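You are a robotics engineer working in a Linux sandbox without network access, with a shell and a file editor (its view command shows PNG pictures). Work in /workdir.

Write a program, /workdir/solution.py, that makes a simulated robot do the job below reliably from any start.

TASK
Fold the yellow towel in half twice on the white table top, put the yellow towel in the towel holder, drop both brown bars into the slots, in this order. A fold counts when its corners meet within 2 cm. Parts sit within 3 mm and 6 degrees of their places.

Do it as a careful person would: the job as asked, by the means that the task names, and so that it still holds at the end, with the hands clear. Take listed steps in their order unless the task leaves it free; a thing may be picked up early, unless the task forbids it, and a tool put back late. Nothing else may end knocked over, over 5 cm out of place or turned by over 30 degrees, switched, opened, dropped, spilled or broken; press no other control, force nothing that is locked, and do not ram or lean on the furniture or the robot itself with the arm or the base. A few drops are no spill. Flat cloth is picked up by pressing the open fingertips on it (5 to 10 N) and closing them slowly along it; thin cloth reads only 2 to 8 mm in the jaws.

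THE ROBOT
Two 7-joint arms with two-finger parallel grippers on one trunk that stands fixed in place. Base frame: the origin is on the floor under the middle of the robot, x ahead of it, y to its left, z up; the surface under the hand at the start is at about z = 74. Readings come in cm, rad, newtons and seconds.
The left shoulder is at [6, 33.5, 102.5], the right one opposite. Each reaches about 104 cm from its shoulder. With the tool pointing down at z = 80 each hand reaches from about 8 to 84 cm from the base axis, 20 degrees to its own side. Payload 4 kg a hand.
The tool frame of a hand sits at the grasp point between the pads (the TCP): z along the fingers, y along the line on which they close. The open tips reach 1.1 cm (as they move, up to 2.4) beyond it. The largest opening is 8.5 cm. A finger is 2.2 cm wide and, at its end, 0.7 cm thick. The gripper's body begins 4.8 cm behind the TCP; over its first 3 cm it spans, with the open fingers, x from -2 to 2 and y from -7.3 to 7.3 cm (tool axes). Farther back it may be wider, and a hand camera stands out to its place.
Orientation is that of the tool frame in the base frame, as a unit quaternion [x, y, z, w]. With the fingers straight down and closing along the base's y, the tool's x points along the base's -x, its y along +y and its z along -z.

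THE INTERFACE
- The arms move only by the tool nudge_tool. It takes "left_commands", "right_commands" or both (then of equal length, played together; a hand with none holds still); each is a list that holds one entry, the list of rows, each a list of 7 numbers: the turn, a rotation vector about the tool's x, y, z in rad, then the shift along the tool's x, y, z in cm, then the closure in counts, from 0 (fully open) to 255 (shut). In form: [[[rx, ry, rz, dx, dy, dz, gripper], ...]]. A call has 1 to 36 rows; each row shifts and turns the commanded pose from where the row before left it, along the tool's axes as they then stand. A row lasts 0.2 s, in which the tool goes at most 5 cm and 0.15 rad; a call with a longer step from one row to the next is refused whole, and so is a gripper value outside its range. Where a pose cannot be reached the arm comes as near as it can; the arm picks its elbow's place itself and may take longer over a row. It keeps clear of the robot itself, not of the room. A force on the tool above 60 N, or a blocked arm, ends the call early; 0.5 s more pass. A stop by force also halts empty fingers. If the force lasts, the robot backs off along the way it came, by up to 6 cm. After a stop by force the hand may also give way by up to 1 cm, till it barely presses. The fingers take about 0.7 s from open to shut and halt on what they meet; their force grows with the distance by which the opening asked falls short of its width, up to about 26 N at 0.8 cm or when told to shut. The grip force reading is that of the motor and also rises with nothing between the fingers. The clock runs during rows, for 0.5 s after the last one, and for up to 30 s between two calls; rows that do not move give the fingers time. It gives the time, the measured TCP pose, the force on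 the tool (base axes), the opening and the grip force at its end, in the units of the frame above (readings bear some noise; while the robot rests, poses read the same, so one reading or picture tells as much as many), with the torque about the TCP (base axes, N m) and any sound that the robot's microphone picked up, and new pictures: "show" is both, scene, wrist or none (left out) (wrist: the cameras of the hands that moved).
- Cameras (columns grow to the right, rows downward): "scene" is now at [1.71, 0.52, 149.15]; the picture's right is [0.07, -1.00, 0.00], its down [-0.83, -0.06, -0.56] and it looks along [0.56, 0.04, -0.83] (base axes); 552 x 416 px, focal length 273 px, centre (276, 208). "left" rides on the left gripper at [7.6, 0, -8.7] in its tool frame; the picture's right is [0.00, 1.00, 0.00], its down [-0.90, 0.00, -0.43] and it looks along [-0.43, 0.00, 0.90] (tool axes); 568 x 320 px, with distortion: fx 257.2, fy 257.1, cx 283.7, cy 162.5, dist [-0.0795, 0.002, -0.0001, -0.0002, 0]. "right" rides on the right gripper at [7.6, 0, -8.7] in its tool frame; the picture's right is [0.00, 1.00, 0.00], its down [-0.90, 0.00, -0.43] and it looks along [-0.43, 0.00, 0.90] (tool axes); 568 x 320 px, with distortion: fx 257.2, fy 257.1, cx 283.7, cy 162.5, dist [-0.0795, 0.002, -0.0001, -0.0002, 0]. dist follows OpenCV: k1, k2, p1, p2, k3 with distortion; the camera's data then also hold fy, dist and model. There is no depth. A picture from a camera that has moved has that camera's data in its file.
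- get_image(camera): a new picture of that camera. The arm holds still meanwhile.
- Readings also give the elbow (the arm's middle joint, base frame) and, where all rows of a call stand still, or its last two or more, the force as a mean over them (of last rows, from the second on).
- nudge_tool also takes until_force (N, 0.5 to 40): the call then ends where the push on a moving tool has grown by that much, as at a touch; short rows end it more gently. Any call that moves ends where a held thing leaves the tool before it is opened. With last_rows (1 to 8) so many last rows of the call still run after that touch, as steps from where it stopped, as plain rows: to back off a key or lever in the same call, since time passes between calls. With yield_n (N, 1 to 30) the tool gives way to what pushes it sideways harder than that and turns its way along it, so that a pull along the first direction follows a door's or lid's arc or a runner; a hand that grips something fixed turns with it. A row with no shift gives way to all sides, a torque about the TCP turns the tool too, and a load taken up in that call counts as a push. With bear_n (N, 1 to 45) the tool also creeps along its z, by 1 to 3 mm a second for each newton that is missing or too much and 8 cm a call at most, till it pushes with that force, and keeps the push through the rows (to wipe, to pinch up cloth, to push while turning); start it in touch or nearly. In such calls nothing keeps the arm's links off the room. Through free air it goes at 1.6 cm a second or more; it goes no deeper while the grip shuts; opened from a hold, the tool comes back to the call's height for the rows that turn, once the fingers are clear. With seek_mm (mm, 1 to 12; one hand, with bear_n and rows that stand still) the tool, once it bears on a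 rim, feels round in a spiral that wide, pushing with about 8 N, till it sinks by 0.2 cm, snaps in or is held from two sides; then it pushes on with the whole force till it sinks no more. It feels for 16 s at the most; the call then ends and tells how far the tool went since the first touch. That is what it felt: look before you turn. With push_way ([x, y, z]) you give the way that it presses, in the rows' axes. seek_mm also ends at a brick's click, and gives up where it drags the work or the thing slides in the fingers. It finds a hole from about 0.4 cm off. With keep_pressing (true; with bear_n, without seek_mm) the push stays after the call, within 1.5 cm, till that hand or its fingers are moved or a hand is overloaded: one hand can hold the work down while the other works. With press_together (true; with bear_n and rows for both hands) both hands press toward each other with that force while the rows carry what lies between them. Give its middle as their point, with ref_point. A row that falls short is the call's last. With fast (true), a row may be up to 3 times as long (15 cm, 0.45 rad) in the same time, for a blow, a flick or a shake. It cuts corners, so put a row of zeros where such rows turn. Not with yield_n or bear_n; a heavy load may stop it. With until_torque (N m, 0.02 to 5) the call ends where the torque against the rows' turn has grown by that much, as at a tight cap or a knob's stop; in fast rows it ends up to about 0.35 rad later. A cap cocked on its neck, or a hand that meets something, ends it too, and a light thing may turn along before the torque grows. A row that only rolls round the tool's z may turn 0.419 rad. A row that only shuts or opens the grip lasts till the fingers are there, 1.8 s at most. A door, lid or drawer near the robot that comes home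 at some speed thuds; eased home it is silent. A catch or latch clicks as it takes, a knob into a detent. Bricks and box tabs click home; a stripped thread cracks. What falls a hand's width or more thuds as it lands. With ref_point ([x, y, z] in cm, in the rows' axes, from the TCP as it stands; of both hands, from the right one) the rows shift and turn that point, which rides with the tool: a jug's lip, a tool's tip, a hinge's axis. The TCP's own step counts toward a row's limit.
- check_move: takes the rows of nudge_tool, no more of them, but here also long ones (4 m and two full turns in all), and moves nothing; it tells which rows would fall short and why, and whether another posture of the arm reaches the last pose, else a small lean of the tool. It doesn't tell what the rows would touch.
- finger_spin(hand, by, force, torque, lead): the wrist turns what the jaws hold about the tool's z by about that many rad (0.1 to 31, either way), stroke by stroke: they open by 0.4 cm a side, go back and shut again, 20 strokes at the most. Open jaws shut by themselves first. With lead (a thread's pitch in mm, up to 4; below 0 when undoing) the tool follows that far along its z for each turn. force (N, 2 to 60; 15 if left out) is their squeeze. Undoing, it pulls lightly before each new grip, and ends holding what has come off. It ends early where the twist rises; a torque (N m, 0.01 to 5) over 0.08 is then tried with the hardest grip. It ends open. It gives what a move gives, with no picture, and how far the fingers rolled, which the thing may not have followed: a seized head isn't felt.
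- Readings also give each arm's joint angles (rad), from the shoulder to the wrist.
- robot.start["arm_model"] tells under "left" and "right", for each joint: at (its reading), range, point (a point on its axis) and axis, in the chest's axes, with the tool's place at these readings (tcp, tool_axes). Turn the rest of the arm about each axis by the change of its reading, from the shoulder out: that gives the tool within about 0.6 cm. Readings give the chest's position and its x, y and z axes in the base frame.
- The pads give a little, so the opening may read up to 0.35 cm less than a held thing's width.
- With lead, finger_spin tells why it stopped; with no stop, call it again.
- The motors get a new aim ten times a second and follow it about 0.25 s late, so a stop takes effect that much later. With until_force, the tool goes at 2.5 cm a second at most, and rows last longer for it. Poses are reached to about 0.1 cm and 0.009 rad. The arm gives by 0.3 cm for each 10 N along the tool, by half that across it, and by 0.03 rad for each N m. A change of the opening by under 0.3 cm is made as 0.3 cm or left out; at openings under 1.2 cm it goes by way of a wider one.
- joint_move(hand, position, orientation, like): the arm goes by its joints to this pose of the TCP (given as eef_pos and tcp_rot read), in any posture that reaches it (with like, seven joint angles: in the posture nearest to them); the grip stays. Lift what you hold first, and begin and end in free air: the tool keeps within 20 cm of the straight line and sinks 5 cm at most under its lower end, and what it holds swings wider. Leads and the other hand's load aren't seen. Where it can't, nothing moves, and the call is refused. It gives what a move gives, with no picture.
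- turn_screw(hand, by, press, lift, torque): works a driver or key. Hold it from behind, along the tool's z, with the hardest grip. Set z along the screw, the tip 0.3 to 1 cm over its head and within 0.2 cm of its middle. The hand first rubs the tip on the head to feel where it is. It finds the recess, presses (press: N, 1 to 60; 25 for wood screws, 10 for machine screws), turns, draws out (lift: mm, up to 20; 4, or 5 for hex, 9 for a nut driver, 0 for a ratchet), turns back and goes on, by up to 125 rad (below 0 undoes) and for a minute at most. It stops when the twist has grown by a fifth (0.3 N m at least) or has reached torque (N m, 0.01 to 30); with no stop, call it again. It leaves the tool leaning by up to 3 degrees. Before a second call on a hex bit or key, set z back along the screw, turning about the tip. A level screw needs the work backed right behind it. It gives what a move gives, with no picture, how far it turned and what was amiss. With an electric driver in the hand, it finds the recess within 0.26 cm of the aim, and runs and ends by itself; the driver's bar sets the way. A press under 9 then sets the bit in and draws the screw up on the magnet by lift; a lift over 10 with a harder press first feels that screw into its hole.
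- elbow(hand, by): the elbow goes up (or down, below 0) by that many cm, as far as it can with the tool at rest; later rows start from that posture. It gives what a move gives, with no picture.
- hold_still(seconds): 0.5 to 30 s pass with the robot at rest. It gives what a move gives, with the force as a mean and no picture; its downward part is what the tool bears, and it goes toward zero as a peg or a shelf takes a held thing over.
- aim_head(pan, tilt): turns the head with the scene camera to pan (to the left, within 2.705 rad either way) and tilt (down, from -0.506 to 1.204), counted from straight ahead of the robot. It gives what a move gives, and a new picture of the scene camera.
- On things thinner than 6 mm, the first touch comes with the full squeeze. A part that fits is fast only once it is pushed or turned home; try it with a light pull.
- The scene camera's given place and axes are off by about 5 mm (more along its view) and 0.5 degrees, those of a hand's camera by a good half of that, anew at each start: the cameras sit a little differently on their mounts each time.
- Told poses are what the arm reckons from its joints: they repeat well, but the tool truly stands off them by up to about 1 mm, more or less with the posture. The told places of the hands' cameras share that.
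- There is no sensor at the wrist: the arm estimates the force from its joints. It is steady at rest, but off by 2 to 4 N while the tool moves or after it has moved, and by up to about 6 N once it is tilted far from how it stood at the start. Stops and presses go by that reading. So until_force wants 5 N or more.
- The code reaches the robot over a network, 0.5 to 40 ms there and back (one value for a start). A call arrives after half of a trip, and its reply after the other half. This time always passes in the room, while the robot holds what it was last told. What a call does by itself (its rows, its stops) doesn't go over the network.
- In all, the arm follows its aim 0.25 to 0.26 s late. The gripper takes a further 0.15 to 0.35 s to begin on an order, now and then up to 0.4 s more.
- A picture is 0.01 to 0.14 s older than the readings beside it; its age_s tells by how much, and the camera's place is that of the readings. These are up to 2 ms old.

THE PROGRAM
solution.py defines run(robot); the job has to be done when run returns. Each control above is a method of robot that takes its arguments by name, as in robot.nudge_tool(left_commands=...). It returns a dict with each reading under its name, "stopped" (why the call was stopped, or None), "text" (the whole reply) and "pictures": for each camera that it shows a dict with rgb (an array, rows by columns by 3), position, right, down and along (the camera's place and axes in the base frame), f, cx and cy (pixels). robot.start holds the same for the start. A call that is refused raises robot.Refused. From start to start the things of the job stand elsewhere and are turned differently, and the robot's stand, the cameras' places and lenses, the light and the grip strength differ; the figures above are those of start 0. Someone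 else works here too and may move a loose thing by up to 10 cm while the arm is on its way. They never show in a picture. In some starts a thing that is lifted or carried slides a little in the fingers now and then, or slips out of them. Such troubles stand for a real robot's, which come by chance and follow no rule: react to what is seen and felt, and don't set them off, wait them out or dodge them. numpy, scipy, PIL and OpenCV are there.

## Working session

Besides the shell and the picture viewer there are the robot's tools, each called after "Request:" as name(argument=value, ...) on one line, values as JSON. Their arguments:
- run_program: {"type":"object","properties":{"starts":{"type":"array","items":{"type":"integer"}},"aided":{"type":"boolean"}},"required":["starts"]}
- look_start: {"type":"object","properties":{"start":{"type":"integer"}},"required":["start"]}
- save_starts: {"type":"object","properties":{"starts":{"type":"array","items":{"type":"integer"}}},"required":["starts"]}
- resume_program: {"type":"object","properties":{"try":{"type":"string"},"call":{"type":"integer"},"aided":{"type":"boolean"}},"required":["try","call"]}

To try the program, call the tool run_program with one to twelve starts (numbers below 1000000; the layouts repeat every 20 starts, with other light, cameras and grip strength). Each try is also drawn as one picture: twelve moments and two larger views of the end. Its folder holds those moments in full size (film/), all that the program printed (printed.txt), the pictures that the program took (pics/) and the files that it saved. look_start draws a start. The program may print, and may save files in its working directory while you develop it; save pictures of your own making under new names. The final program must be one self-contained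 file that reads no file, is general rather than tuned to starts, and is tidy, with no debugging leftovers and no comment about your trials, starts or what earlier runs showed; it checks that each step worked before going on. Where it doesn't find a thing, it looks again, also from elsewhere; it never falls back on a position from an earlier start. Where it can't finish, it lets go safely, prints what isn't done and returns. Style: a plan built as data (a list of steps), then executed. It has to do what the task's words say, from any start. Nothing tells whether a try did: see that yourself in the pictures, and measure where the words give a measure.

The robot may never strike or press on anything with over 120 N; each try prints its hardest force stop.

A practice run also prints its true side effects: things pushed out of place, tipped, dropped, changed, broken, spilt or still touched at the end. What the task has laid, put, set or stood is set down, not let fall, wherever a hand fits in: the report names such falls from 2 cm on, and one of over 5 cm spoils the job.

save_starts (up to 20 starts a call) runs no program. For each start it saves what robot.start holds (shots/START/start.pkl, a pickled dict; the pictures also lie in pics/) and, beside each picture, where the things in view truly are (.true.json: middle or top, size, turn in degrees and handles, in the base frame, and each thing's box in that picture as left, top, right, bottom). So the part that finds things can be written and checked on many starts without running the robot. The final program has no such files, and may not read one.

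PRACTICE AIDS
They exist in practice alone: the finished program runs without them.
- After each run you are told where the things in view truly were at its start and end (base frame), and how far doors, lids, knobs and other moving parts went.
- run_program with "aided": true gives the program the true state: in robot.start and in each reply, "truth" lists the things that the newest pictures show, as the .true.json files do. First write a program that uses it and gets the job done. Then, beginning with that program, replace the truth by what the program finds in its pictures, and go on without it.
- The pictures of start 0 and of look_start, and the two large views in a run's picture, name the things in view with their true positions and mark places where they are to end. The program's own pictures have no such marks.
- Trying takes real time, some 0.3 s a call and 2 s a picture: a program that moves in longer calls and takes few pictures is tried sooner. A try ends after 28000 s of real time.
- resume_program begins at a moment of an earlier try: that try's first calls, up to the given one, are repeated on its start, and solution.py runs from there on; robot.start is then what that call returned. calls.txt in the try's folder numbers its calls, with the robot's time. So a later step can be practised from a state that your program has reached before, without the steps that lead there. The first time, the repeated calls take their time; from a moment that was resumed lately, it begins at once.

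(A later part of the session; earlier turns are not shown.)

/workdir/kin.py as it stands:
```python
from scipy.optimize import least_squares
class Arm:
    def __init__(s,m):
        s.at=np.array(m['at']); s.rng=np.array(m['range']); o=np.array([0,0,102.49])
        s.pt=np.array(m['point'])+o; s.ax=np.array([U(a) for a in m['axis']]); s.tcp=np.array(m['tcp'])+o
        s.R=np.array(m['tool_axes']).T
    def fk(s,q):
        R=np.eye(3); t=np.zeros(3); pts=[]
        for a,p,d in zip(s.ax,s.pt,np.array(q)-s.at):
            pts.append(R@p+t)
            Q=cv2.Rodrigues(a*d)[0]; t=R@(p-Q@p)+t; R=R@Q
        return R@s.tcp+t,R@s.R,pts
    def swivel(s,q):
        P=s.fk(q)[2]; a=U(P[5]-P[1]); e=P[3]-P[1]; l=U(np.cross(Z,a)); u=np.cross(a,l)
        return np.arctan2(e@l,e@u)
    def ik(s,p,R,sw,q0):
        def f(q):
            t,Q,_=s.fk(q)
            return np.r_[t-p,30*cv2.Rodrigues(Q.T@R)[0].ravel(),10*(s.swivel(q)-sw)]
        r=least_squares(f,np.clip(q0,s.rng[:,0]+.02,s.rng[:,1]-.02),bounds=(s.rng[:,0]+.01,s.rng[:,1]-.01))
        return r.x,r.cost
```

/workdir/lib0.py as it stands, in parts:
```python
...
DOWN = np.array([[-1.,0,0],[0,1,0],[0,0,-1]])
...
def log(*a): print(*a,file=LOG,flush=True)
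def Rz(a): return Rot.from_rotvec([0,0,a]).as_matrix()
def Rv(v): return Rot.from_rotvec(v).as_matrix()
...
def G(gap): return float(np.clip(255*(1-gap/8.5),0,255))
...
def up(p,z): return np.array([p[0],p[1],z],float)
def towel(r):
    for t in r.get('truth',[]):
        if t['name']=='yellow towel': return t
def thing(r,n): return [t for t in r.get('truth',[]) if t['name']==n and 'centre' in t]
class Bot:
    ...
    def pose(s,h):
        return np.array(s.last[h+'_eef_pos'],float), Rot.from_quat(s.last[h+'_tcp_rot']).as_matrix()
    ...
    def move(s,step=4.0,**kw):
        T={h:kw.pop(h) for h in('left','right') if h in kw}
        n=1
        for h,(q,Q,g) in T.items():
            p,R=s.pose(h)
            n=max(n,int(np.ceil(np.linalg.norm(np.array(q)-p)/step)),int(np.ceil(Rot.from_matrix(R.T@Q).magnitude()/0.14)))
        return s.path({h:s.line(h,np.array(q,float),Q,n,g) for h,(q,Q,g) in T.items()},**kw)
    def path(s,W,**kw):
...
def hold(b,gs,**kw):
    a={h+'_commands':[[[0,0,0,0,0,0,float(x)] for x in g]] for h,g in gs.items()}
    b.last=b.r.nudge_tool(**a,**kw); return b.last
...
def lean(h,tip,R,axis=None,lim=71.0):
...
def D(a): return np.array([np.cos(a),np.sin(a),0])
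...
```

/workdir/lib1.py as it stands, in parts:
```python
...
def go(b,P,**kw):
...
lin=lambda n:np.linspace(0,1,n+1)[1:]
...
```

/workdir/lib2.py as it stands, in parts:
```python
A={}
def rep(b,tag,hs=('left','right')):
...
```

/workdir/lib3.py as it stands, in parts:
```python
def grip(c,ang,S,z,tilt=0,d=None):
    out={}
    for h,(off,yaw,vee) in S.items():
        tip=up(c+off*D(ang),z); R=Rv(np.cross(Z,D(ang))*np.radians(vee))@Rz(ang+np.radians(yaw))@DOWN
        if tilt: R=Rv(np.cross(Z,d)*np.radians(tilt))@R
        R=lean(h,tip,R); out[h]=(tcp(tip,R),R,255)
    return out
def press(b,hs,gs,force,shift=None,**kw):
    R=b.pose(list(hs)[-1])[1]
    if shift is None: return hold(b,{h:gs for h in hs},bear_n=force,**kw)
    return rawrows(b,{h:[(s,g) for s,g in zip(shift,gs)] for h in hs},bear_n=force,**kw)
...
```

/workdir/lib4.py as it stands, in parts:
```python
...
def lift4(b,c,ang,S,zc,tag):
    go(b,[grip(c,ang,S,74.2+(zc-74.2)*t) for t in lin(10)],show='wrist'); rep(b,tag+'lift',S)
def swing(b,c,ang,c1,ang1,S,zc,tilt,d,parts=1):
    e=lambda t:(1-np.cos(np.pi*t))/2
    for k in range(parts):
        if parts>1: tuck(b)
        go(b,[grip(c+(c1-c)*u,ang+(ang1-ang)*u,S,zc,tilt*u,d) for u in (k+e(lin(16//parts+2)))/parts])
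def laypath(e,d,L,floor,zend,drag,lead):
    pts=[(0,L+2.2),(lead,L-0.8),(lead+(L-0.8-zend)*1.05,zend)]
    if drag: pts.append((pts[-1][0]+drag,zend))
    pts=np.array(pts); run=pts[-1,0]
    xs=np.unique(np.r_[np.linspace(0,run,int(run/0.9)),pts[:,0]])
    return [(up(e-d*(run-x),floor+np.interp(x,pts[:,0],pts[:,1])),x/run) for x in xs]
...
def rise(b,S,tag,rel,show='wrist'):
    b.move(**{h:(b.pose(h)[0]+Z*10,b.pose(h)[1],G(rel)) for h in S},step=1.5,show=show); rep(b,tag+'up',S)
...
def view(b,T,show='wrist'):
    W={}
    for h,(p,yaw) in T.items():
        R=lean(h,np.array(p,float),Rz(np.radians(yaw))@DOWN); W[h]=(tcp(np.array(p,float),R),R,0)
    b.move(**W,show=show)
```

```bash
cd /workdir && cat > lib5.py <<'E'
def depth(g): return 2.4-5.715*(1-np.sqrt(1-(g/11.43-0.1045)**2))
def level(c,ang,S,z):
    out={}
    for h,(off,yaw,vee) in S.items():
        tip=up(c+off*D(ang),z); R=Rz(ang+np.radians(yaw))@DOWN; out[h]=(tip,lean(h,tip,R,R[:,1]))
    return out
def pinch5(b,c,ang,S,gap,force=7):
    P=lambda z:{h:(p-R[:,2]*depth(gap),R,G(gap)) for h,(p,R) in level(c,ang,S,z).items()}
    b.move(**P(84)); b.move(**P(75.0),step=2)
    press(b,S,[G(gap)]*8,force)
    press(b,S,list(np.linspace(G(gap),G(1.0),int(gap*1.2)+1)[1:])+[255],force,show='wrist')
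    rep(b,'closed',S)
def edgepose(P,R,n,g,h):
    Q=Rv(np.cross(-Z,n)*np.arcsin(h/(g+0.7)))@R; j=Q[:,1]*np.sign(Q[:,1]@n)
    return P-j*g/2-Q[:,2]*depth(g),Q
def edge(b,m,ang,S,n,inner,h,force=7):
    g0=inner+0.9; T=level(m+n*inner,ang,S,0)
    P=lambda z:{k:(*edgepose(up(p,z),R,n,g0,h),G(g0)) for k,(p,R) in T.items()}
    b.move(**P(84)); b.move(**P(75.3),step=2,show='wrist')
    press(b,S,[G(g0)]*8,force); rep(b,'bear',S)
    gs=list(np.linspace(g0,1.3,int((g0-1.3)/0.33)+1)); W={}
    for k,(p,R) in T.items():
        off=b.pose(k)[0]-edgepose(p,R,n,g0,h)[0]
        W[k]=[(*edgepose(p+off,R,n,a,h),G(g)) for a,g in zip(gs+[1.0,1.0,1.0],gs[1:]+[0,0,0,0])]
    b.path(W,bear_n=force,show='wrist'); rep(b,'closed',S)
def elbow_up(b):
    s0=np.degrees(A['left'].swivel(b.last['left_joint angles']))
    try: b.last=b.r.elbow(hand='left',by=15)
    except Exception as ex: log('    elbow refused',ex)
    log('    elbow %.0f -> %.0f'%(s0,np.degrees(A['left'].swivel(b.last['left_joint angles']))))
def lay5(b,c,ang,zc,e,ang1,S,d,L,floor,zend,drag,tag,t0=0,t1=10,lead=4.5,elb=False):
    P=laypath(e,d,L,floor,zend,drag,lead)
    swing(b,c,ang,P[0][0],ang1,S,zc,t0,d); rep(b,tag+'over',S)
    if elb: elbow_up(b)
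    go(b,[grip(P[0][0],ang1,S,zc+(P[0][0][2]-zc)*t,t0,d) for t in lin(4)]+[grip(p,ang1,S,p[2],t0+(t1-t0)*t,d) for p,t in P],show='wrist'); rep(b,tag+'laid',S)
E
cat > exp.py <<'E'
LAY={(60.0,-1.5):0,(43.3,-4.2):1,(40.0,-1.5):2,(60.8,4.1):3,(45.0,-6.5):4,(50.0,3.5):5,(50.0,-1.5):6,(53.7,-10.5):7,(49.3,-10.2):10,(55.0,3.5):12,(55.0,-1.2):14,(51.5,-7.7):19,(53.8,6.5):15,(55.0,-1.5):11}
VAR={0:(4.3,0.3),5:(4.3,0.45),7:(3.9,0.3),3:(3.9,0.45),1:(4.7,0.3),14:(4.7,0.45),
     12:(4.3,0.3),6:(4.3,0.45),10:(4.3,0.15),15:(4.3,0.6),11:(7.6,0.3),19:(7.6,0.45)}
def transport(b,v,side,goal,floor,tag,drag):
    t=towel(b.last); o=np.array(t['corners']); c=np.array(t['own_corners'])
    i=np.argsort(-side*o[:,1]); a,e=o[i[:2]][np.argsort(o[i[:2],0])]; ang=np.arctan2(*(e-a)[[1,0]]); n=D(ang+np.pi/2)*-side
    m=(a+e)/2; log('   width',np.round((c-m)@n,1))
    inner,h=v; d=D(np.pi/2)*-side; S={'left':(8.6,180,0),'right':(-8.6,0,0)}
    edge(b,m,ang,S,n,inner,h); m=m+n*(inner-0.5); lift4(b,m,ang,S,93,tag)
    used=3.75*(1+(inner>6))
    lay5(b,m,ang,93,goal+d*(7.5-used),0,S,d,15-used,floor,0.8,drag,tag,t0=10,t1=10,lead=3.5,elb=floor>74)
    hold(b,{h:[G(2),G(4)] for h in S}); rise(b,S,tag,4)
def run(robot):
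    b=Bot(robot); A.update({h:Arm(robot.start['arm_model'][h]) for h in('left','right')})
    t=towel(robot.start); H=np.array(thing(robot.start,'towel holder')[0]['centre']); k=LAY[tuple(t['centre'][:2])]; v=VAR[k]; log(v,H)
    c=np.array(t['own_corners']); m=c.mean(0); u=c[0]-c[1]+c[3]-c[2]; ang=np.arctan2(u[1],u[0])
    view(b,{'left':(up(m+[0,15,0],95),90),'right':(up(m+[0,-15,0],95),-90)},'none')
    view(b,{'left':(up(m+[13,8,0],92),180),'right':(up(m+[-13,-8,0],92),-180)},'none')
    S={'left':(13.1,180,0),'right':(-13.1,-180,0)}
    pinch5(b,m,ang,S,4.6); lift4(b,m,ang,S,98,'F1 ')
    W=up(H+[np.clip(50-H[0],-1.5,7),-30.5,0],74)
    lay5(b,m,ang,98,W+D(0)*8.6,np.pi/2,S,D(0),19.1,74,0.7,3.5,'F1 '); hold(b,{h:[G(1.8),G(3.5)] for h in S}); rise(b,S,'F1 ',3.5,'none')
    view(b,{'right':(up(W+[-4,-15,0],93),-60),'left':(up(W+[6,12,0],93),225)},'none')
    view(b,{'right':(up(W+[-10,-8,0],93),0),'left':(up(W+[9,8,0],93),180)})
    c=np.array(towel(b.last)['own_corners']); w=c[0]-c[1]; ang=np.arctan2(w[1],w[0])-np.pi/2; m=(c[0]+c[1])/2*0.6+(c[2]+c[3])/2*0.4+D(ang)*10.3
    S={'left':(8.6,180,0),'right':(-8.6,0,0)}; leg=1.875
    pinch5(b,m,ang,S,4.9); lift4(b,m,ang,S,92,'F2 ')
    W=up(W+[0,1.5,0],74)
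    lay5(b,m,ang,92,W+D(-np.pi/2)*(7.5-leg),0,S,D(-np.pi/2),15-leg,74,0.7,3.5,'F2 '); hold(b,{h:[G(1.8),G(3.5)] for h in S}); rise(b,S,'F2 ',3.5)
    transport(b,v,-1,W,74,'T1 ',2.5)
    transport(b,v,1,W,74,'T2 ',2.5)
    transport(b,v,-1,up(H+[0,1,0],74),74.8,'T3 ',1.0)
    view(b,{'right':([45,H[1]-45,95],0),'left':(up(H+[5,-8,0],93),180)}); rep(b,'end')
E
cat lib0.py kin.py lib1.py lib2.py lib3.py lib4.py lib5.py exp.py > solution.py; python3 -c "
import solution as s, numpy as np
n=np.array([0,1.,0])
for R in (s.DOWN, s.Rz(np.pi)@s.DOWN):
  for g in (5,1.2):
    p,Q=s.edgepose(np.zeros(3),R,n,g,0.4); print(np.round(p,2),np.round(Q[:,2],2),s.depth(g))
"; rm log.txt
```

```text
[ 0.   -2.64  1.89] [ 0.    0.07 -1.  ] 2.0739371640142314
[ 0.   -1.09  2.22] [ 0.    0.21 -0.98] 2.399999322632834
[-0.   -2.64  1.89] [ 0.    0.07 -1.  ] 2.0739371640142314
[-0.   -1.09  2.22] [ 0.    0.21 -0.98] 2.399999322632834
```

Request:
run_program(starts=[0,5,7,3,1,14,12,6,10,15,11,19], aided=true)

```text
start 0: the program ran to its end; ended at 162 s after 51 calls; force stops 0; side effects: none; picture: runs/012_start0/film.png
truly, at the start (base frame, cm): yellow towel middle [60.0, -1.5, 74.1], its own corners [[74.6, 19.3, 74.1], [45.4, 19.3, 74.1], [45.4, -22.1, 74.1], [74.7, -22.4, 74.1]], 99% lying open; white table top top [73.5, -21.5, 74.0], turned 90.0 degrees; towel holder top [59.0, 35.5, 74.8], turned 90.0 degrees; holder bar middle [58.5, -27.9, 75.0], turned -179.0 degrees; holder bar middle [60.3, -37.7, 75.0], turned 179.0 degrees; towel holder middle [59.0, 35.5, 77.0], turned -90.0 degrees; teal mailer left inner wall middle [53.5, -43.8, 74.1], turned to 0.0 degrees (shut 90.0, open 0.0); teal mailer left wall top middle [53.5, -46.7, 74.1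], turned to 0.0 degrees (shut 90.0, open 0.0); teal mailer left outer wall middle [53.5, -49.7, 74.1], turned to -0.0 degrees (shut 90.0, open 0.0); teal mailer left front ear middle [45.6, -50.4, 74.1], turned to -0.0 degrees (shut 90.0, open 0.0); teal mailer left back ear middle [61.4, -50.4, 74.1], turned to 0.0 degrees (shut 90.0, open 0.0); teal mailer left lid wing middle [69.6, -51.6, 74.1], turned to 0.0 degrees (shut 90.0, open 0.0)
truly, at the end (base frame, cm): yellow towel middle [51.3, 31.6, 76.3], its own corners [[39.8, 18.1, 74.1], [58.9, 32.7, 74.9], [56.3, 41.6, 74.9], [54.8, 42.7, 74.9]], 22% lying open; white table top top [73.5, -21.5, 74.0], turned 90.0 degrees; towel holder top [59.0, 35.5, 74.8], turned 90.0 degrees; holder bar middle [58.5, -27.9, 75.0], turned -179.0 degrees; holder bar middle [60.3, -37.7, 75.0], turned 179.0 degrees; towel holder middle [59.0, 35.5, 77.0], turned -90.0 degrees; teal mailer left inner wall middle [53.5, -43.8, 74.1], turned to 0.0 degrees (shut 90.0, open 0.0); teal mailer left wall top middle [53.5, -46.7, 74.1], turned to 0.0 degrees (shut 90.0, open 0.0)
truly, parts that move: teal mailer left inner wall turns from 90 (shut) to 0 (open) degrees: 0 at the start, 0 to 0 on the way, 0 at the end; teal mailer left wall top turns from 90 (shut) to 0 (open) degrees: 0 at the start, 0 to 0 on the way, 0 at the end; teal mailer left outer wall turns from 90 (shut) to 0 (open) degrees: -0 at the start, -0 to -0 on the way, -0 at the end; teal mailer left front ear turns from 90 (shut) to 0 (open) degrees: -0 at the start, -0 to -0 on the way, -0 at the end; teal mailer left back ear turns from 90 (shut) to 0 (open) degrees: 0 at the start, 0 to 0 on the way, 0 at the end; teal mailer left lid wing turns from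 90 (shut) to 0 (open) degrees: 0 at the start, 0 to 0 on the way, 0 at the end

start 5: the program ran to its end; ended at 166 s after 51 calls; force stops 0; side effects: none; picture: runs/012_start5/film.png
truly, at the start (base frame, cm): yellow towel middle [50.0, 3.5, 74.1], its own corners [[64.7, 24.3, 74.1], [35.4, 24.3, 74.1], [35.3, -17.1, 74.1], [64.6, -17.4, 74.1]], 99% lying open; white table top top [63.5, -16.5, 74.0], turned 90.0 degrees; towel holder top [49.0, 40.5, 74.8], turned 90.0 degrees; holder bar middle [42.3, -20.3, 75.0], turned -175.0 degrees; holder bar middle [54.1, -27.4, 75.0], turned -167.0 degrees; towel holder middle [49.0, 40.5, 77.0], turned -90.0 degrees
truly, at the end (base frame, cm): yellow towel middle [47.5, 10.4, 74.8], its own corners [[35.8, 12.2, 74.5], [39.5, 18.3, 74.2], [36.5, 15.6, 74.1], [36.3, 14.9, 74.3]], 25% lying open; white table top top [63.5, -16.5, 74.0], turned 90.0 degrees; towel holder top [49.0, 40.5, 74.8], turned 90.0 degrees; holder bar middle [42.3, -20.3, 75.0], turned -175.0 degrees; holder bar middle [54.1, -27.4, 75.0], turned -167.0 degrees; towel holder middle [49.0, 40.5, 77.0], turned -90.0 degrees; teal mailer left inner wall middle [43.5, -38.8, 74.1], turned to 0.0 degrees (shut 90.0, open 0.0); teal mailer left wall top middle [43.5, -41.8, 74.1], turned to 0.0 degrees (shut 90.0, open 0.0)
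truly, parts that move: teal mailer left inner wall turns from 90 (shut) to 0 (open) degrees: 0 at the start, 0 to 0 on the way, 0 at the end; teal mailer left wall top turns from 90 (shut) to 0 (open) degrees: 0 at the start, 0 to 0 on the way, 0 at the end; teal mailer left outer wall turns from 90 (shut) to 0 (open) degrees: -0 at the start, -0 to -0 on the way, -0 at the end; teal mailer left back ear turns from 90 (shut) to 0 (open) degrees: 0 at the start, 0 to 0 on the way, 0 at the end; teal mailer left lid wing turns from 90 (shut) to 0 (open) degrees: 0 at the start, 0 to 0 on the way, 0 at the end; teal mailer left front ear turns from 90 (shut) to 0 (open) degrees: -0 at the start, -0 to -0 on the way, -0 at the end

start 7: the program crashed; ended at 13 s after 9 calls; force stops 0; side effects: none; picture: runs/012_start7/film.png
truly, at the start (base frame, cm): yellow towel middle [53.7, -10.5, 74.1], its own corners [[68.9, 9.9, 74.1], [39.7, 10.7, 74.1], [38.4, -30.7, 74.1], [67.7, -31.8, 74.1]], 100% lying open; white table top top [68.5, -31.5, 74.0], turned 90.0 degrees; towel holder top [54.0, 25.5, 74.8], turned 90.0 degrees; holder bar middle [57.7, -40.4, 75.0], turned -177.0 degrees; holder bar middle [55.8, -47.4, 75.0], turned -11.0 degrees; teal mailer left inner wall middle [48.5, -53.8, 74.1], turned to 0.0 degrees (shut 90.0, open 0.0); towel holder middle [54.0, 25.5, 77.0], turned -90.0 degrees; teal mailer left wall top middle [48.5, -56.7, 74.1], turned to 0.0 degrees (shut 90.0, open 0.0); teal mailer left outer wall middle [48.5, -59.7, 74.1], turned to -0.0 degrees (shut 90.0, open 0.0); teal mailer left back ear middle [56.4, -60.4, 74.1], turned to 0.0 degrees (shut 90.0, open 0.0); teal mailer left front ear middle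 [40.6, -60.4, 74.1], turned to -0.0 degrees (shut 90.0, open 0.0); teal mailer left lid wing middle [64.6, -61.6, 74.1], turned to 0.0 degrees (shut 90.0, open 0.0); teal mailer back wall middle [56.6, -71.0, 74.1], turned to -0.0 degrees (shut 90.0, open 0.0); teal mailer middle [48.5, -71.0, 74.1], turned -90.0 degrees; teal mailer lid middle [64.5, -71.0, 74.1], turned to -0.0 degrees (shut 90.0, open 0.0); teal mailer front wall middle [40.5, -71.0, 74.1], turned to 0.0 degrees (shut 90.0, open 0.0)
truly, at the end (base frame, cm): yellow towel middle [53.7, -10.5, 74.1], its own corners [[68.9, 9.9, 74.1], [39.7, 10.7, 74.1], [38.4, -30.7, 74.1], [67.7, -31.8, 74.1]], 100% lying open; white table top top [68.5, -31.5, 74.0], turned 90.0 degrees; towel holder top [54.0, 25.5, 74.8], turned 90.0 degrees; holder bar middle [57.7, -40.4, 75.0], turned -177.0 degrees; holder bar middle [55.8, -47.4, 75.0], turned -11.0 degrees; towel holder middle [54.0, 25.5, 77.0], turned -90.0 degrees; teal mailer left inner wall middle [48.5, -53.8, 74.1], turned to 0.0 degrees (shut 90.0, open 0.0); teal mailer left wall top middle [48.5, -56.7, 74.1], turned to 0.0 degrees (shut 90.0, open 0.0); teal mailer left outer wall middle [48.5, -59.7, 74.1], turned to -0.0 degrees (shut 90.0, open 0.0); teal mailer left back ear middle [56.4, -60.4, 74.1], turned to 0.0 degrees (shut 90.0, open 0.0); teal mailer left front ear middle [40.6, -60.4, 74.1], turned to -0.0 degrees (shut 90.0, open 0.0); teal mailer left lid wing middle [64.6, -61.6, 74.1], turned to 0.0 degrees (shut 90.0, open 0.0)
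truly, parts that move: teal mailer left inner wall turns from 90 (shut) to 0 (open) degrees: 0 at the start, 0 to 0 on the way, 0 at the end; teal mailer left wall top turns from 90 (shut) to 0 (open) degrees: 0 at the start, 0 to 0 on the way, 0 at the end; teal mailer left outer wall turns from 90 (shut) to 0 (open) degrees: -0 at the start, -0 to -0 on the way, -0 at the end; teal mailer left back ear turns from 90 (shut) to 0 (open) degrees: 0 at the start, 0 to 0 on the way, 0 at the end; teal mailer left front ear turns from 90 (shut) to 0 (open) degrees: -0 at the start, -0 to -0 on the way, -0 at the end; teal mailer left lid wing turns from 90 (shut) to 0 (open) degrees: 0 at the start, 0 to 0 on the way, 0 at the end; teal mailer back wall turns from 90 (shut) to 0 (open) degrees: -0 at the start, -0 to -0 on the way, -0 at the end; teal mailer lid turns from 90 (shut) to 0 (open) degrees: -0 at the start, -0 to -0 on the way, -0 at the end
Traceback (most recent call last):
  File "solution.py", line 341, in run
    lay5(b,m,ang,98,W+D(0)*8.6,np.pi/2,S,D(0),19.1,74,0.7,3.5,'F1 '); hold(b,{h:[G(1.8),G(3.5)] for h in S}); rise(b,S,'F1 ',3.5,'none')
    ~~~~^^^^^^^^^^^^^^^^^^^^^^^^^^^^^^^^^^^^^^^^^^^^^^^^^^^^^^^^^^^^
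  File "solution.py", line 317, in lay5
    swing(b,c,ang,P[0][0],ang1,S,zc,t0,d); rep(b,tag+'over',S)
    ~~~~~^^^^^^^^^^^^^^^^^^^^^^^^^^^^^^^^
  File "solution.py", line 262, in swing
    go(b,[grip(c+(c1-c)*u,ang+(ang1-ang)*u,S,zc,tilt*u,d) for u in (k+e(lin(16//parts+2)))/parts])
    ~~^^^^^^^^^^^^^^^^^^^^^^^^^^^^^^^^^^^^^^^^^^^^^^^^^^^^^^^^^^^^^^^^^^^^^^^^^^^^^^^^^^^^^^^^^^^^
  File "solution.py", line 116, in go
    b.path(W,**kw)
    ~~~~~~^^^^^^^^
  File "solution.py", line 42, in path
    s.last=s.r.nudge_tool(**a,**kw)
           ~~~~~~~~~~~~~~^^^^^^^^^^
Refused: row 1 steps farther than a row can; nothing moved

start 3: the program ran to its end; ended at 161 s after 51 calls; force stops 0; side effects: none; picture: runs/012_start3/film.png
truly, at the start (base frame, cm): yellow towel middle [60.8, 4.1, 74.1], its own corners [[71.4, 27.3, 74.1], [42.6, 21.9, 74.1], [50.2, -18.8, 74.1], [79.0, -13.7, 74.1]], 100% lying open; white table top top [68.5, -16.5, 74.0], turned 90.0 degrees; towel holder top [54.0, 40.5, 74.8], turned 90.0 degrees; holder bar middle [55.6, -23.9, 75.0], turned 179.0 degrees; holder bar middle [51.8, -32.0, 75.0], turned 176.0 degrees; towel holder middle [54.0, 40.5, 77.0], turned -90.0 degrees; teal mailer left inner wall middle [48.5, -38.8, 74.1], turned to 0.0 degrees (shut 90.0, open 0.0); teal mailer left wall top middle [48.5, -41.7, 74.1], turned to 0.0 degrees (shut 90.0, open 0.0); teal mailer left outer wall middle [48.5, -44.7, 74.1], turned to -0.0 degrees (shut 90.0, open 0.0); teal mailer left front ear middle [40.6, -45.4, 74.1], turned to -0.0 degrees (shut 90.0, open 0.0)
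truly, at the end (base frame, cm): yellow towel middle [52.6, 10.4, 74.4], its own corners [[42.4, 17.0, 74.4], [42.6, 17.2, 74.1], [42.7, 17.7, 74.2], [43.8, 18.1, 74.4]], 26% lying open; white table top top [68.5, -16.5, 74.0], turned 90.0 degrees; towel holder top [54.0, 40.5, 74.8], turned 90.0 degrees; holder bar middle [55.6, -23.9, 75.0], turned 179.0 degrees; holder bar middle [51.8, -32.0, 75.0], turned 176.0 degrees; towel holder middle [54.0, 40.5, 77.0], turned -90.0 degrees; teal mailer left inner wall middle [48.5, -38.8, 74.1], turned to 0.0 degrees (shut 90.0, open 0.0); teal mailer left wall top middle [48.5, -41.7, 74.1], turned to 0.0 degrees (shut 90.0, open 0.0)
truly, parts that move: teal mailer left inner wall turns from 90 (shut) to 0 (open) degrees: 0 at the start, 0 to 0 on the way, 0 at the end; teal mailer left wall top turns from 90 (shut) to 0 (open) degrees: 0 at the start, 0 to 0 on the way, 0 at the end; teal mailer left outer wall turns from 90 (shut) to 0 (open) degrees: -0 at the start, -0 to -0 on the way, -0 at the end; teal mailer left front ear turns from 90 (shut) to 0 (open) degrees: -0 at the start, -0 to -0 on the way, -0 at the end; teal mailer left back ear turns from 90 (shut) to 0 (open) degrees: 0 at the start, 0 to 0 on the way, 0 at the end; teal mailer left lid wing turns from 90 (shut) to 0 (open) degrees: 0 at the start, 0 to 0 on the way, 0 at the end

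start 1: the program crashed; ended at 107 s after 35 calls; force stops 0; side effects: none; picture: runs/012_start1/film.png
truly, at the start (base frame, cm): yellow towel middle [43.3, -4.2, 74.1], its own corners [[56.6, 17.5, 74.1], [27.4, 15.6, 74.1], [30.0, -25.7, 74.1], [59.2, -24.1, 74.1]], 100% lying open; white table top top [53.5, -26.5, 74.0], turned 90.0 degrees; towel holder top [39.0, 30.5, 74.8], turned 90.0 degrees; holder bar middle [51.8, -33.0, 75.0], turned 176.0 degrees; holder bar middle [38.9, -39.4, 75.0], turned 176.0 degrees; towel holder middle [39.0, 30.5, 77.0], turned -90.0 degrees; teal mailer left lid wing middle [49.6, -56.6, 74.1], turned to 0.0 degrees (shut 90.0, open 0.0); teal mailer left back ear middle [41.4, -55.4, 74.1], turned to 0.0 degrees (shut 90.0, open 0.0); teal mailer left inner wall middle [33.5, -48.8, 74.1], turned to 0.0 degrees (shut 90.0, open 0.0); teal mailer left wall top middle [33.5, -51.8, 74.1], turned to 0.0 degrees (shut 90.0, open 0.0); teal mailer left outer wall middle [33.5, -54.7, 74.1], turned to -0.0 degrees (shut 90.0, open 0.0); teal mailer lid middle [49.5, -66.0, 74.1], turned to -0.0 degrees (shut 90.0, open 0.0); teal mailer tuck flap middle [57.0, -66.0, 74.1], turned to -0.0 degrees (shut 90.0, open 0.0); leaflet middle [75.4, -66.0, 87.3], turned -90.0 degrees; teal mailer back wall middle [41.6, -66.0, 74.1], turned to -0.0 degrees (shut 90.0, open 0.0); teal mailer left front ear middle [25.6, -55.4, 74.1], turned to -0.0 degrees (shut 90.0, open 0.0)
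truly, at the end (base frame, cm): yellow towel middle [36.4, -3.5, 75.7], its own corners [[27.0, -1.3, 75.3], [39.2, -7.2, 78.2], [29.6, -0.5, 74.1], [29.6, 3.9, 74.1]], 18% lying open; towel holder top [39.0, 30.5, 74.8], turned 90.0 degrees; holder bar middle [38.9, -39.4, 75.0], turned 176.0 degrees; towel holder middle [39.0, 30.5, 77.0], turned -90.0 degrees
truly, parts that move: teal mailer left lid wing turns from 90 (shut) to 0 (open) degrees: 0 at the start, 0 to 0 on the way, 0 at the end; teal mailer left back ear turns from 90 (shut) to 0 (open) degrees: 0 at the start, 0 to 0 on the way, 0 at the end; teal mailer left inner wall turns from 90 (shut) to 0 (open) degrees: 0 at the start, 0 to 0 on the way, 0 at the end; teal mailer left wall top turns from 90 (shut) to 0 (open) degrees: 0 at the start, 0 to 0 on the way, 0 at the end; teal mailer left outer wall turns from 90 (shut) to 0 (open) degrees: -0 at the start, -0 to -0 on the way, -0 at the end; teal mailer lid turns from 90 (shut) to 0 (open) degrees: -0 at the start, -0 to -0 on the way, -0 at the end; teal mailer tuck flap turns from 90 (shut) to 0 (open) degrees: -0 at the start, -0 to -0 on the way, -0 at the end; teal mailer back wall turns from 90 (shut) to 0 (open) degrees: -0 at the start, -0 to -0 on the way, -0 at the end
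Traceback (most recent call last):
  File "solution.py", line 350, in run
    transport(b,v,1,W,74,'T2 ',2.5)
    ~~~~~~~~~^^^^^^^^^^^^^^^^^^^^^^
  File "solution.py", line 328, in transport
    edge(b,m,ang,S,n,inner,h); m=m+n*(inner-0.5); lift4(b,m,ang,S,93,tag)
    ~~~~^^^^^^^^^^^^^^^^^^^^^
  File "solution.py", line 309, in edge
    b.path(W,bear_n=force,show='wrist'); rep(b,'closed',S)
    ~~~~~~^^^^^^^^^^^^^^^^^^^^^^^^^^^^^
  File "solution.py", line 42, in path
    s.last=s.r.nudge_tool(**a,**kw)
           ~~~~~~~~~~~~~~^^^^^^^^^^
Refused: row 1 steps farther than a row can; nothing moved

start 14: the program ran to its end; ended at 158 s after 51 calls; force stops 0; side effects: none; picture: runs/012_start14/film.png
truly, at the start (base frame, cm): yellow towel middle [55.0, -1.2, 74.1], its own corners [[72.2, 17.6, 74.1], [43.1, 21.3, 74.1], [37.9, -19.8, 74.1], [66.9, -23.7, 74.1]], 100% lying open; white table top top [63.5, -21.5, 74.0], turned 90.0 degrees; towel holder top [49.0, 35.5, 74.8], turned 90.0 degrees; holder bar middle [47.3, -28.1, 75.0], turned -175.0 degrees; holder bar middle [59.0, -37.7, 75.0], turned 164.0 degrees; towel holder middle [49.0, 35.5, 77.0], turned -90.0 degrees; teal mailer left inner wall middle [43.5, -43.8, 74.1], turned to 0.0 degrees (shut 90.0, open 0.0); teal mailer left wall top middle [43.5, -46.7, 74.1], turned to 0.0 degrees (shut 90.0, open 0.0)
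truly, at the end (base frame, cm): yellow towel middle [41.3, 35.0, 76.3], its own corners [[29.9, 34.9, 76.4], [46.9, 37.1, 74.9], [31.7, 43.3, 77.4], [31.5, 40.5, 77.4]], 20% lying open; white table top top [63.5, -21.5, 74.0], turned 90.0 degrees; towel holder top [49.0, 35.5, 74.8], turned 90.0 degrees; holder bar middle [47.3, -28.1, 75.0], turned -175.0 degrees; holder bar middle [59.0, -37.7, 75.0], turned 164.0 degrees; towel holder middle [49.0, 35.5, 77.0], turned -90.0 degrees; teal mailer left inner wall middle [43.5, -43.8, 74.1], turned to 0.0 degrees (shut 90.0, open 0.0); teal mailer left wall top middle [43.5, -46.7, 74.1], turned to 0.0 degrees (shut 90.0, open 0.0)
truly, parts that move: teal mailer left inner wall turns from 90 (shut) to 0 (open) degrees: 0 at the start, 0 to 0 on the way, 0 at the end; teal mailer left wall top turns from 90 (shut) to 0 (open) degrees: 0 at the start, 0 to 0 on the way, 0 at the end; teal mailer left back ear turns from 90 (shut) to 0 (open) degrees: 0 at the start, 0 to 0 on the way, 0 at the end; teal mailer left outer wall turns from 90 (shut) to 0 (open) degrees: -0 at the start, -0 to -0 on the way, -0 at the end; teal mailer left lid wing turns from 90 (shut) to 0 (open) degrees: 0 at the start, 0 to 0 on the way, 0 at the end

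start 12: the program ran to its end; ended at 161 s after 51 calls; force stops 0; side effects: none; picture: runs/012_start12/film.png
truly, at the start (base frame, cm): yellow towel middle [55.0, 3.5, 74.1], its own corners [[69.7, 24.3, 74.1], [40.4, 24.3, 74.1], [40.3, -17.1, 74.1], [69.6, -17.4, 74.1]], 99% lying open; white table top top [68.5, -16.5, 74.0], turned 90.0 degrees; towel holder top [54.0, 40.5, 74.8], turned 90.0 degrees; holder bar middle [62.2, -23.7, 75.0], turned 174.0 degrees; holder bar middle [50.9, -30.8, 75.0], turned 169.0 degrees; towel holder middle [54.0, 40.5, 77.0], turned -90.0 degrees; teal mailer left inner wall middle [48.5, -38.8, 74.1], turned to 0.0 degrees (shut 90.0, open 0.0); teal mailer left wall top middle [48.5, -41.8, 74.1], turned to 0.0 degrees (shut 90.0, open 0.0); teal mailer left outer wall middle [48.5, -44.7, 74.1], turned to -0.0 degrees (shut 90.0, open 0.0); teal mailer left back ear middle [56.4, -45.4, 74.1], turned to 0.0 degrees (shut 90.0, open 0.0); teal mailer left front ear middle [40.6, -45.4, 74.1], turned to -0.0 degrees (shut 90.0, open 0.0); teal mailer left lid wing middle [64.6, -46.6, 74.1], turned to 0.0 degrees (shut 90.0, open 0.0)
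truly, at the end (base frame, cm): yellow towel middle [43.5, 27.2, 76.9], its own corners [[32.0, 19.8, 74.0], [46.6, 30.2, 75.9], [40.4, 23.7, 74.6], [33.0, 18.1, 74.1]], 27% lying open; white table top top [68.5, -16.5, 74.0], turned 90.0 degrees; towel holder top [54.0, 40.5, 74.8], turned 90.0 degrees; holder bar middle [62.2, -23.7, 75.0], turned 174.0 degrees; holder bar middle [50.9, -30.8, 75.0], turned 169.0 degrees; towel holder middle [54.0, 40.5, 77.0], turned -90.0 degrees; teal mailer left inner wall middle [48.5, -38.8, 74.1], turned to 0.0 degrees (shut 90.0, open 0.0); teal mailer left wall top middle [48.5, -41.8, 74.1], turned to 0.0 degrees (shut 90.0, open 0.0)
truly, parts that move: teal mailer left inner wall turns from 90 (shut) to 0 (open) degrees: 0 at the start, 0 to 0 on the way, 0 at the end; teal mailer left wall top turns from 90 (shut) to 0 (open) degrees: 0 at the start, 0 to 0 on the way, 0 at the end; teal mailer left outer wall turns from 90 (shut) to 0 (open) degrees: -0 at the start, -0 to -0 on the way, -0 at the end; teal mailer left back ear turns from 90 (shut) to 0 (open) degrees: 0 at the start, 0 to 0 on the way, 0 at the end; teal mailer left front ear turns from 90 (shut) to 0 (open) degrees: -0 at the start, -0 to -0 on the way, -0 at the end; teal mailer left lid wing turns from 90 (shut) to 0 (open) degrees: 0 at the start, 0 to 0 on the way, 0 at the end

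start 6: the program ran to its end; ended at 161 s after 51 calls; force stops 0; side effects: none; picture: runs/012_start6/film.png
truly, at the start (base frame, cm): yellow towel middle [50.0, -1.5, 74.1], its own corners [[64.6, 19.3, 74.1], [35.4, 19.3, 74.1], [35.4, -22.1, 74.1], [64.7, -22.4, 74.1]], 99% lying open; white table top top [63.5, -21.5, 74.0], turned 90.0 degrees; towel holder top [49.0, 35.5, 74.8], turned 90.0 degrees; holder bar middle [43.8, -25.8, 75.0], turned 174.0 degrees; holder bar middle [51.7, -37.3, 75.0], turned 157.0 degrees; towel holder middle [49.0, 35.5, 77.0], turned -90.0 degrees; teal mailer left inner wall middle [43.5, -43.8, 74.1], turned to 0.0 degrees (shut 90.0, open 0.0); teal mailer left wall top middle [43.5, -46.7, 74.1], turned to 0.0 degrees (shut 90.0, open 0.0); teal mailer left outer wall middle [43.5, -49.7, 74.1], turned to -0.0 degrees (shut 90.0, open 0.0); teal mailer left back ear middle [51.4, -50.4, 74.1], turned to 0.0 degrees (shut 90.0, open 0.0); teal mailer left lid wing middle [59.6, -51.6, 74.1], turned to 0.0 degrees (shut 90.0, open 0.0); teal mailer left front ear middle [35.6, -50.4, 74.1], turned to -0.0 degrees (shut 90.0, open 0.0)
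truly, at the end (base frame, cm): yellow towel middle [48.7, 8.8, 74.6], its own corners [[39.1, -1.4, 75.4], [39.3, 15.0, 74.1], [39.5, 15.5, 74.1], [39.4, 1.1, 75.8]], 29% lying open; white table top top [63.5, -21.5, 74.0], turned 90.0 degrees; towel holder top [49.0, 35.5, 74.8], turned 90.0 degrees; holder bar middle [43.8, -25.8, 75.0], turned 174.0 degrees; holder bar middle [51.7, -37.3, 75.0], turned 157.0 degrees; towel holder middle [49.0, 35.5, 77.0], turned -90.0 degrees; teal mailer left inner wall middle [43.5, -43.8, 74.1], turned to 0.0 degrees (shut 90.0, open 0.0); teal mailer left wall top middle [43.5, -46.7, 74.1], turned to 0.0 degrees (shut 90.0, open 0.0)
truly, parts that move: teal mailer left inner wall turns from 90 (shut) to 0 (open) degrees: 0 at the start, 0 to 0 on the way, 0 at the end; teal mailer left wall top turns from 90 (shut) to 0 (open) degrees: 0 at the start, 0 to 0 on the way, 0 at the end; teal mailer left outer wall turns from 90 (shut) to 0 (open) degrees: -0 at the start, -0 to -0 on the way, -0 at the end; teal mailer left back ear turns from 90 (shut) to 0 (open) degrees: 0 at the start, 0 to 0 on the way, 0 at the end; teal mailer left lid wing turns from 90 (shut) to 0 (open) degrees: 0 at the start, 0 to 0 on the way, 0 at the end; teal mailer left front ear turns from 90 (shut) to 0 (open) degrees: -0 at the start, -0 to -0 on the way, -0 at the end

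start 10: the program crashed; ended at 111 s after 35 calls; force stops 0; side effects: none; picture: runs/012_start10/film.png
truly, at the start (base frame, cm): yellow towel middle [49.3, -10.2, 74.1], its own corners [[62.6, 11.5, 74.1], [33.4, 9.6, 74.1], [36.0, -31.7, 74.1], [65.3, -30.1, 74.1]], 100% lying open; white table top top [63.5, -31.5, 74.0], turned 90.0 degrees; towel holder top [49.0, 25.5, 74.8], turned 90.0 degrees; holder bar middle [46.4, -37.8, 75.0], turned -172.0 degrees; holder bar middle [46.1, -45.5, 75.0], turned -175.0 degrees; towel holder middle [49.0, 25.5, 77.0], turned -90.0 degrees; teal mailer left inner wall middle [43.5, -53.8, 74.1], turned to 0.0 degrees (shut 90.0, open 0.0); teal mailer left wall top middle [43.5, -56.7, 74.1], turned to 0.0 degrees (shut 90.0, open 0.0); teal mailer left back ear middle [51.4, -60.4, 74.1], turned to 0.0 degrees (shut 90.0, open 0.0); teal mailer left outer wall middle [43.5, -59.7, 74.1], turned to -0.0 degrees (shut 90.0, open 0.0); teal mailer left lid wing middle [59.6, -61.6, 74.1], turned to 0.0 degrees (shut 90.0, open 0.0); teal mailer left front ear middle [35.6, -60.4, 74.1], turned to -0.0 degrees (shut 90.0, open 0.0)
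truly, at the end (base frame, cm): yellow towel middle [39.8, -6.8, 75.0], its own corners [[30.0, 1.3, 74.1], [44.0, -11.9, 76.8], [28.3, -2.0, 74.1], [28.7, -1.5, 74.1]], 23% lying open; white table top top [63.5, -31.5, 74.0], turned 90.0 degrees; towel holder top [49.0, 25.5, 74.8], turned 90.0 degrees; holder bar middle [46.4, -37.8, 75.0], turned -172.0 degrees; holder bar middle [46.1, -45.5, 75.0], turned -175.0 degrees; towel holder middle [49.0, 25.5, 77.0], turned -90.0 degrees
truly, parts that move: teal mailer left inner wall turns from 90 (shut) to 0 (open) degrees: 0 at the start, 0 to 0 on the way, 0 at the end; teal mailer left wall top turns from 90 (shut) to 0 (open) degrees: 0 at the start, 0 to 0 on the way, 0 at the end; teal mailer left back ear turns from 90 (shut) to 0 (open) degrees: 0 at the start, 0 to 0 on the way, 0 at the end; teal mailer left outer wall turns from 90 (shut) to 0 (open) degrees: -0 at the start, -0 to -0 on the way, -0 at the end; teal mailer left lid wing turns from 90 (shut) to 0 (open) degrees: 0 at the start, 0 to 0 on the way, 0 at the end; teal mailer left front ear turns from 90 (shut) to 0 (open) degrees: -0 at the start, -0 to -0 on the way, -0 at the end
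Traceback (most recent call last):
  File "solution.py", line 350, in run
    transport(b,v,1,W,74,'T2 ',2.5)
    ~~~~~~~~~^^^^^^^^^^^^^^^^^^^^^^
  File "solution.py", line 328, in transport
    edge(b,m,ang,S,n,inner,h); m=m+n*(inner-0.5); lift4(b,m,ang,S,93,tag)
    ~~~~^^^^^^^^^^^^^^^^^^^^^
  File "solution.py", line 309, in edge
    b.path(W,bear_n=force,show='wrist'); rep(b,'closed',S)
    ~~~~~~^^^^^^^^^^^^^^^^^^^^^^^^^^^^^
  File "solution.py", line 42, in path
    s.last=s.r.nudge_tool(**a,**kw)
           ~~~~~~~~~~~~~~^^^^^^^^^^
Refused: row 1 steps farther than a row can; nothing moved

start 15: the program crashed; ended at 105 s after 35 calls; force stops 0; side effects: none; picture: runs/012_start15/film.png
truly, at the start (base frame, cm): yellow towel middle [53.8, 6.5, 74.1], its own corners [[68.4, 27.3, 74.1], [39.2, 27.3, 74.1], [39.2, -14.1, 74.1], [68.5, -14.4, 74.1]], 100% lying open; white table top top [63.5, -16.5, 74.0], turned 90.0 degrees; towel holder top [49.0, 40.5, 74.8], turned 90.0 degrees; holder bar middle [49.8, -19.5, 75.0], turned -179.0 degrees; holder bar middle [53.5, -28.3, 75.0], turned 12.0 degrees; towel holder middle [49.0, 40.5, 77.0], turned -90.0 degrees; teal mailer left inner wall middle [43.5, -38.8, 74.1], turned to 0.0 degrees (shut 90.0, open 0.0); teal mailer left wall top middle [43.5, -41.8, 74.1], turned to 0.0 degrees (shut 90.0, open 0.0)
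truly, at the end (base frame, cm): yellow towel middle [41.6, 7.8, 75.6], its own corners [[31.6, 14.9, 74.1], [35.2, 6.1, 74.1], [30.4, 7.7, 74.9], [31.7, 8.6, 74.7]], 22% lying open; white table top top [63.5, -16.5, 74.0], turned 90.0 degrees; towel holder top [49.0, 40.5, 74.8], turned 90.0 degrees; holder bar middle [49.8, -19.5, 75.0], turned -179.0 degrees; towel holder middle [49.0, 40.5, 77.0], turned -90.0 degrees
truly, parts that move: teal mailer left inner wall turns from 90 (shut) to 0 (open) degrees: 0 at the start, 0 to 0 on the way, 0 at the end; teal mailer left wall top turns from 90 (shut) to 0 (open) degrees: 0 at the start, 0 to 0 on the way, 0 at the end; teal mailer left back ear turns from 90 (shut) to 0 (open) degrees: 0 at the start, 0 to 0 on the way, 0 at the end; teal mailer left outer wall turns from 90 (shut) to 0 (open) degrees: -0 at the start, -0 to -0 on the way, -0 at the end; teal mailer left lid wing turns from 90 (shut) to 0 (open) degrees: 0 at the start, 0 to 0 on the way, 0 at the end
Traceback (most recent call last):
  File "solution.py", line 350, in run
    transport(b,v,1,W,74,'T2 ',2.5)
    ~~~~~~~~~^^^^^^^^^^^^^^^^^^^^^^
  File "solution.py", line 328, in transport
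    edge(b,m,ang,S,n,inner,h); m=m+n*(inner-0.5); lift4(b,m,ang,S,93,tag)
    ~~~~^^^^^^^^^^^^^^^^^^^^^
  File "solution.py", line 309, in edge
    b.path(W,bear_n=force,show='wrist'); rep(b,'closed',S)
    ~~~~~~^^^^^^^^^^^^^^^^^^^^^^^^^^^^^
  File "solution.py", line 42, in path
    s.last=s.r.nudge_tool(**a,**kw)
           ~~~~~~~~~~~~~~^^^^^^^^^^
Refused: row 1 steps farther than a row can; nothing moved

start 11: the program ran to its end; ended at 167 s after 51 calls; force stops 0; side effects: none; picture: runs/012_start11/film.png
truly, at the start (base frame, cm): yellow towel middle [55.0, -1.5, 74.1], its own corners [[69.6, 19.3, 74.1], [40.4, 19.3, 74.1], [40.4, -22.1, 74.1], [69.7, -22.4, 74.1]], 99% lying open; white table top top [68.5, -21.5, 74.0], turned 90.0 degrees; towel holder top [54.0, 35.5, 74.8], turned 90.0 degrees; holder bar middle [62.4, -27.2, 75.0], turned -172.0 degrees; holder bar middle [55.7, -37.3, 75.0], turned -10.0 degrees; teal mailer left inner wall middle [48.5, -43.8, 74.1], turned to 0.0 degrees (shut 90.0, open 0.0); teal mailer left wall top middle [48.5, -46.7, 74.1], turned to 0.0 degrees (shut 90.0, open 0.0); towel holder middle [54.0, 35.5, 77.0], turned -90.0 degrees; teal mailer left outer wall middle [48.5, -49.7, 74.1], turned to -0.0 degrees (shut 90.0, open 0.0); teal mailer left front ear middle [40.6, -50.4, 74.1], turned to -0.0 degrees (shut 90.0, open 0.0); teal mailer left back ear middle [56.4, -50.4, 74.1], turned to 0.0 degrees (shut 90.0, open 0.0); teal mailer left lid wing middle [64.6, -51.6, 74.1], turned to 0.0 degrees (shut 90.0, open 0.0)
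truly, at the end (base frame, cm): yellow towel middle [49.0, 12.4, 75.8], its own corners [[42.6, 7.0, 74.6], [41.0, 9.0, 74.1], [41.3, 5.1, 74.1], [41.7, 7.9, 74.4]], 16% lying open; white table top top [68.5, -21.5, 74.0], turned 90.0 degrees; towel holder top [54.0, 35.5, 74.8], turned 90.0 degrees; holder bar middle [62.4, -27.2, 75.0], turned -172.0 degrees; holder bar middle [55.7, -37.3, 75.0], turned -10.0 degrees; towel holder middle [54.0, 35.5, 77.0], turned -90.0 degrees; teal mailer left inner wall middle [48.5, -43.8, 74.1], turned to 0.0 degrees (shut 90.0, open 0.0); teal mailer left wall top middle [48.5, -46.7, 74.1], turned to 0.0 degrees (shut 90.0, open 0.0)
truly, parts that move: teal mailer left inner wall turns from 90 (shut) to 0 (open) degrees: 0 at the start, 0 to 0 on the way, 0 at the end; teal mailer left wall top turns from 90 (shut) to 0 (open) degrees: 0 at the start, 0 to 0 on the way, 0 at the end; teal mailer left outer wall turns from 90 (shut) to 0 (open) degrees: -0 at the start, -0 to -0 on the way, -0 at the end; teal mailer left front ear turns from 90 (shut) to 0 (open) degrees: -0 at the start, -0 to -0 on the way, -0 at the end; teal mailer left back ear turns from 90 (shut) to 0 (open) degrees: 0 at the start, 0 to 0 on the way, 0 at the end; teal mailer left lid wing turns from 90 (shut) to 0 (open) degrees: 0 at the start, 0 to 0 on the way, 0 at the end

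start 19: the program crashed; ended at 106 s after 35 calls; force stops 0; side effects: none; picture: runs/012_start19/film.png
truly, at the start (base frame, cm): yellow towel middle [51.5, -7.7, 74.1], its own corners [[64.4, 14.3, 74.1], [35.2, 11.8, 74.1], [38.6, -29.4, 74.1], [67.8, -27.3, 74.1]], 100% lying open; white table top top [68.5, -26.5, 74.0], turned 90.0 degrees; towel holder top [54.0, 30.5, 74.8], turned 90.0 degrees; holder bar middle [63.5, -36.1, 75.0], turned 171.0 degrees; holder bar middle [63.6, -43.4, 75.0], turned -178.0 degrees; teal mailer left inner wall middle [48.5, -48.8, 74.1], turned to 0.0 degrees (shut 90.0, open 0.0); teal mailer left wall top middle [48.5, -51.7, 74.1], turned to 0.0 degrees (shut 90.0, open 0.0); teal mailer left outer wall middle [48.5, -54.7, 74.1], turned to -0.0 degrees (shut 90.0, open 0.0); teal mailer left back ear middle [56.4, -55.4, 74.1], turned to 0.0 degrees (shut 90.0, open 0.0); teal mailer left lid wing middle [64.6, -56.6, 74.1], turned to 0.0 degrees (shut 90.0, open 0.0); teal mailer left front ear middle [40.6, -55.4, 74.1], turned to -0.0 degrees (shut 90.0, open 0.0); towel holder middle [54.0, 30.5, 77.0], turned -90.0 degrees; teal mailer back wall middle [56.6, -66.0, 74.1], turned to -0.0 degrees (shut 90.0, open 0.0); teal mailer middle [48.5, -66.0, 74.1], turned -90.0 degrees; teal mailer lid middle [64.5, -66.0, 74.1], turned to -0.0 degrees (shut 90.0, open 0.0); teal mailer front wall middle [40.5, -66.0, 74.1], turned to 0.0 degrees (shut 90.0, open 0.0)
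truly, at the end (base frame, cm): yellow towel middle [43.4, -4.8, 75.4], its own corners [[41.6, 4.1, 74.1], [37.1, -4.8, 74.2], [39.7, 0.9, 74.1], [40.2, 1.3, 74.2]], 21% lying open; white table top top [68.5, -26.5, 74.0], turned 90.0 degrees; towel holder top [54.0, 30.5, 74.8], turned 90.0 degrees; holder bar middle [63.5, -36.1, 75.0], turned 171.0 degrees; holder bar middle [63.6, -43.4, 75.0], turned -178.0 degrees; towel holder middle [54.0, 30.5, 77.0], turned -90.0 degrees
truly, parts that move: teal mailer left inner wall turns from 90 (shut) to 0 (open) degrees: 0 at the start, 0 to 0 on the way, 0 at the end; teal mailer left wall top turns from 90 (shut) to 0 (open) degrees: 0 at the start, 0 to 0 on the way, 0 at the end; teal mailer left outer wall turns from 90 (shut) to 0 (open) degrees: -0 at the start, -0 to -0 on the way, -0 at the end; teal mailer left back ear turns from 90 (shut) to 0 (open) degrees: 0 at the start, 0 to 0 on the way, 0 at the end; teal mailer left lid wing turns from 90 (shut) to 0 (open) degrees: 0 at the start, 0 to 0 on the way, 0 at the end; teal mailer left front ear turns from 90 (shut) to 0 (open) degrees: -0 at the start, -0 to -0 on the way, -0 at the end; teal mailer back wall turns from 90 (shut) to 0 (open) degrees: -0 at the start, -0 to -0 on the way, -0 at the end; teal mailer lid turns from 90 (shut) to 0 (open) degrees: -0 at the start, -0 to -0 on the way, -0 at the end
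Traceback (most recent call last):
  File "solution.py", line 350, in run
    transport(b,v,1,W,74,'T2 ',2.5)
    ~~~~~~~~~^^^^^^^^^^^^^^^^^^^^^^
  File "solution.py", line 328, in transport
    edge(b,m,ang,S,n,inner,h); m=m+n*(inner-0.5); lift4(b,m,ang,S,93,tag)
    ~~~~^^^^^^^^^^^^^^^^^^^^^
  File "solution.py", line 309, in edge
    b.path(W,bear_n=force,show='wrist'); rep(b,'closed',S)
    ~~~~~~^^^^^^^^^^^^^^^^^^^^^^^^^^^^^
  File "solution.py", line 42, in path
    s.last=s.r.nudge_tool(**a,**kw)
           ~~~~~~~~~~~~~~^^^^^^^^^^
Refused: row 1 steps farther than a row can; nothing moved
```

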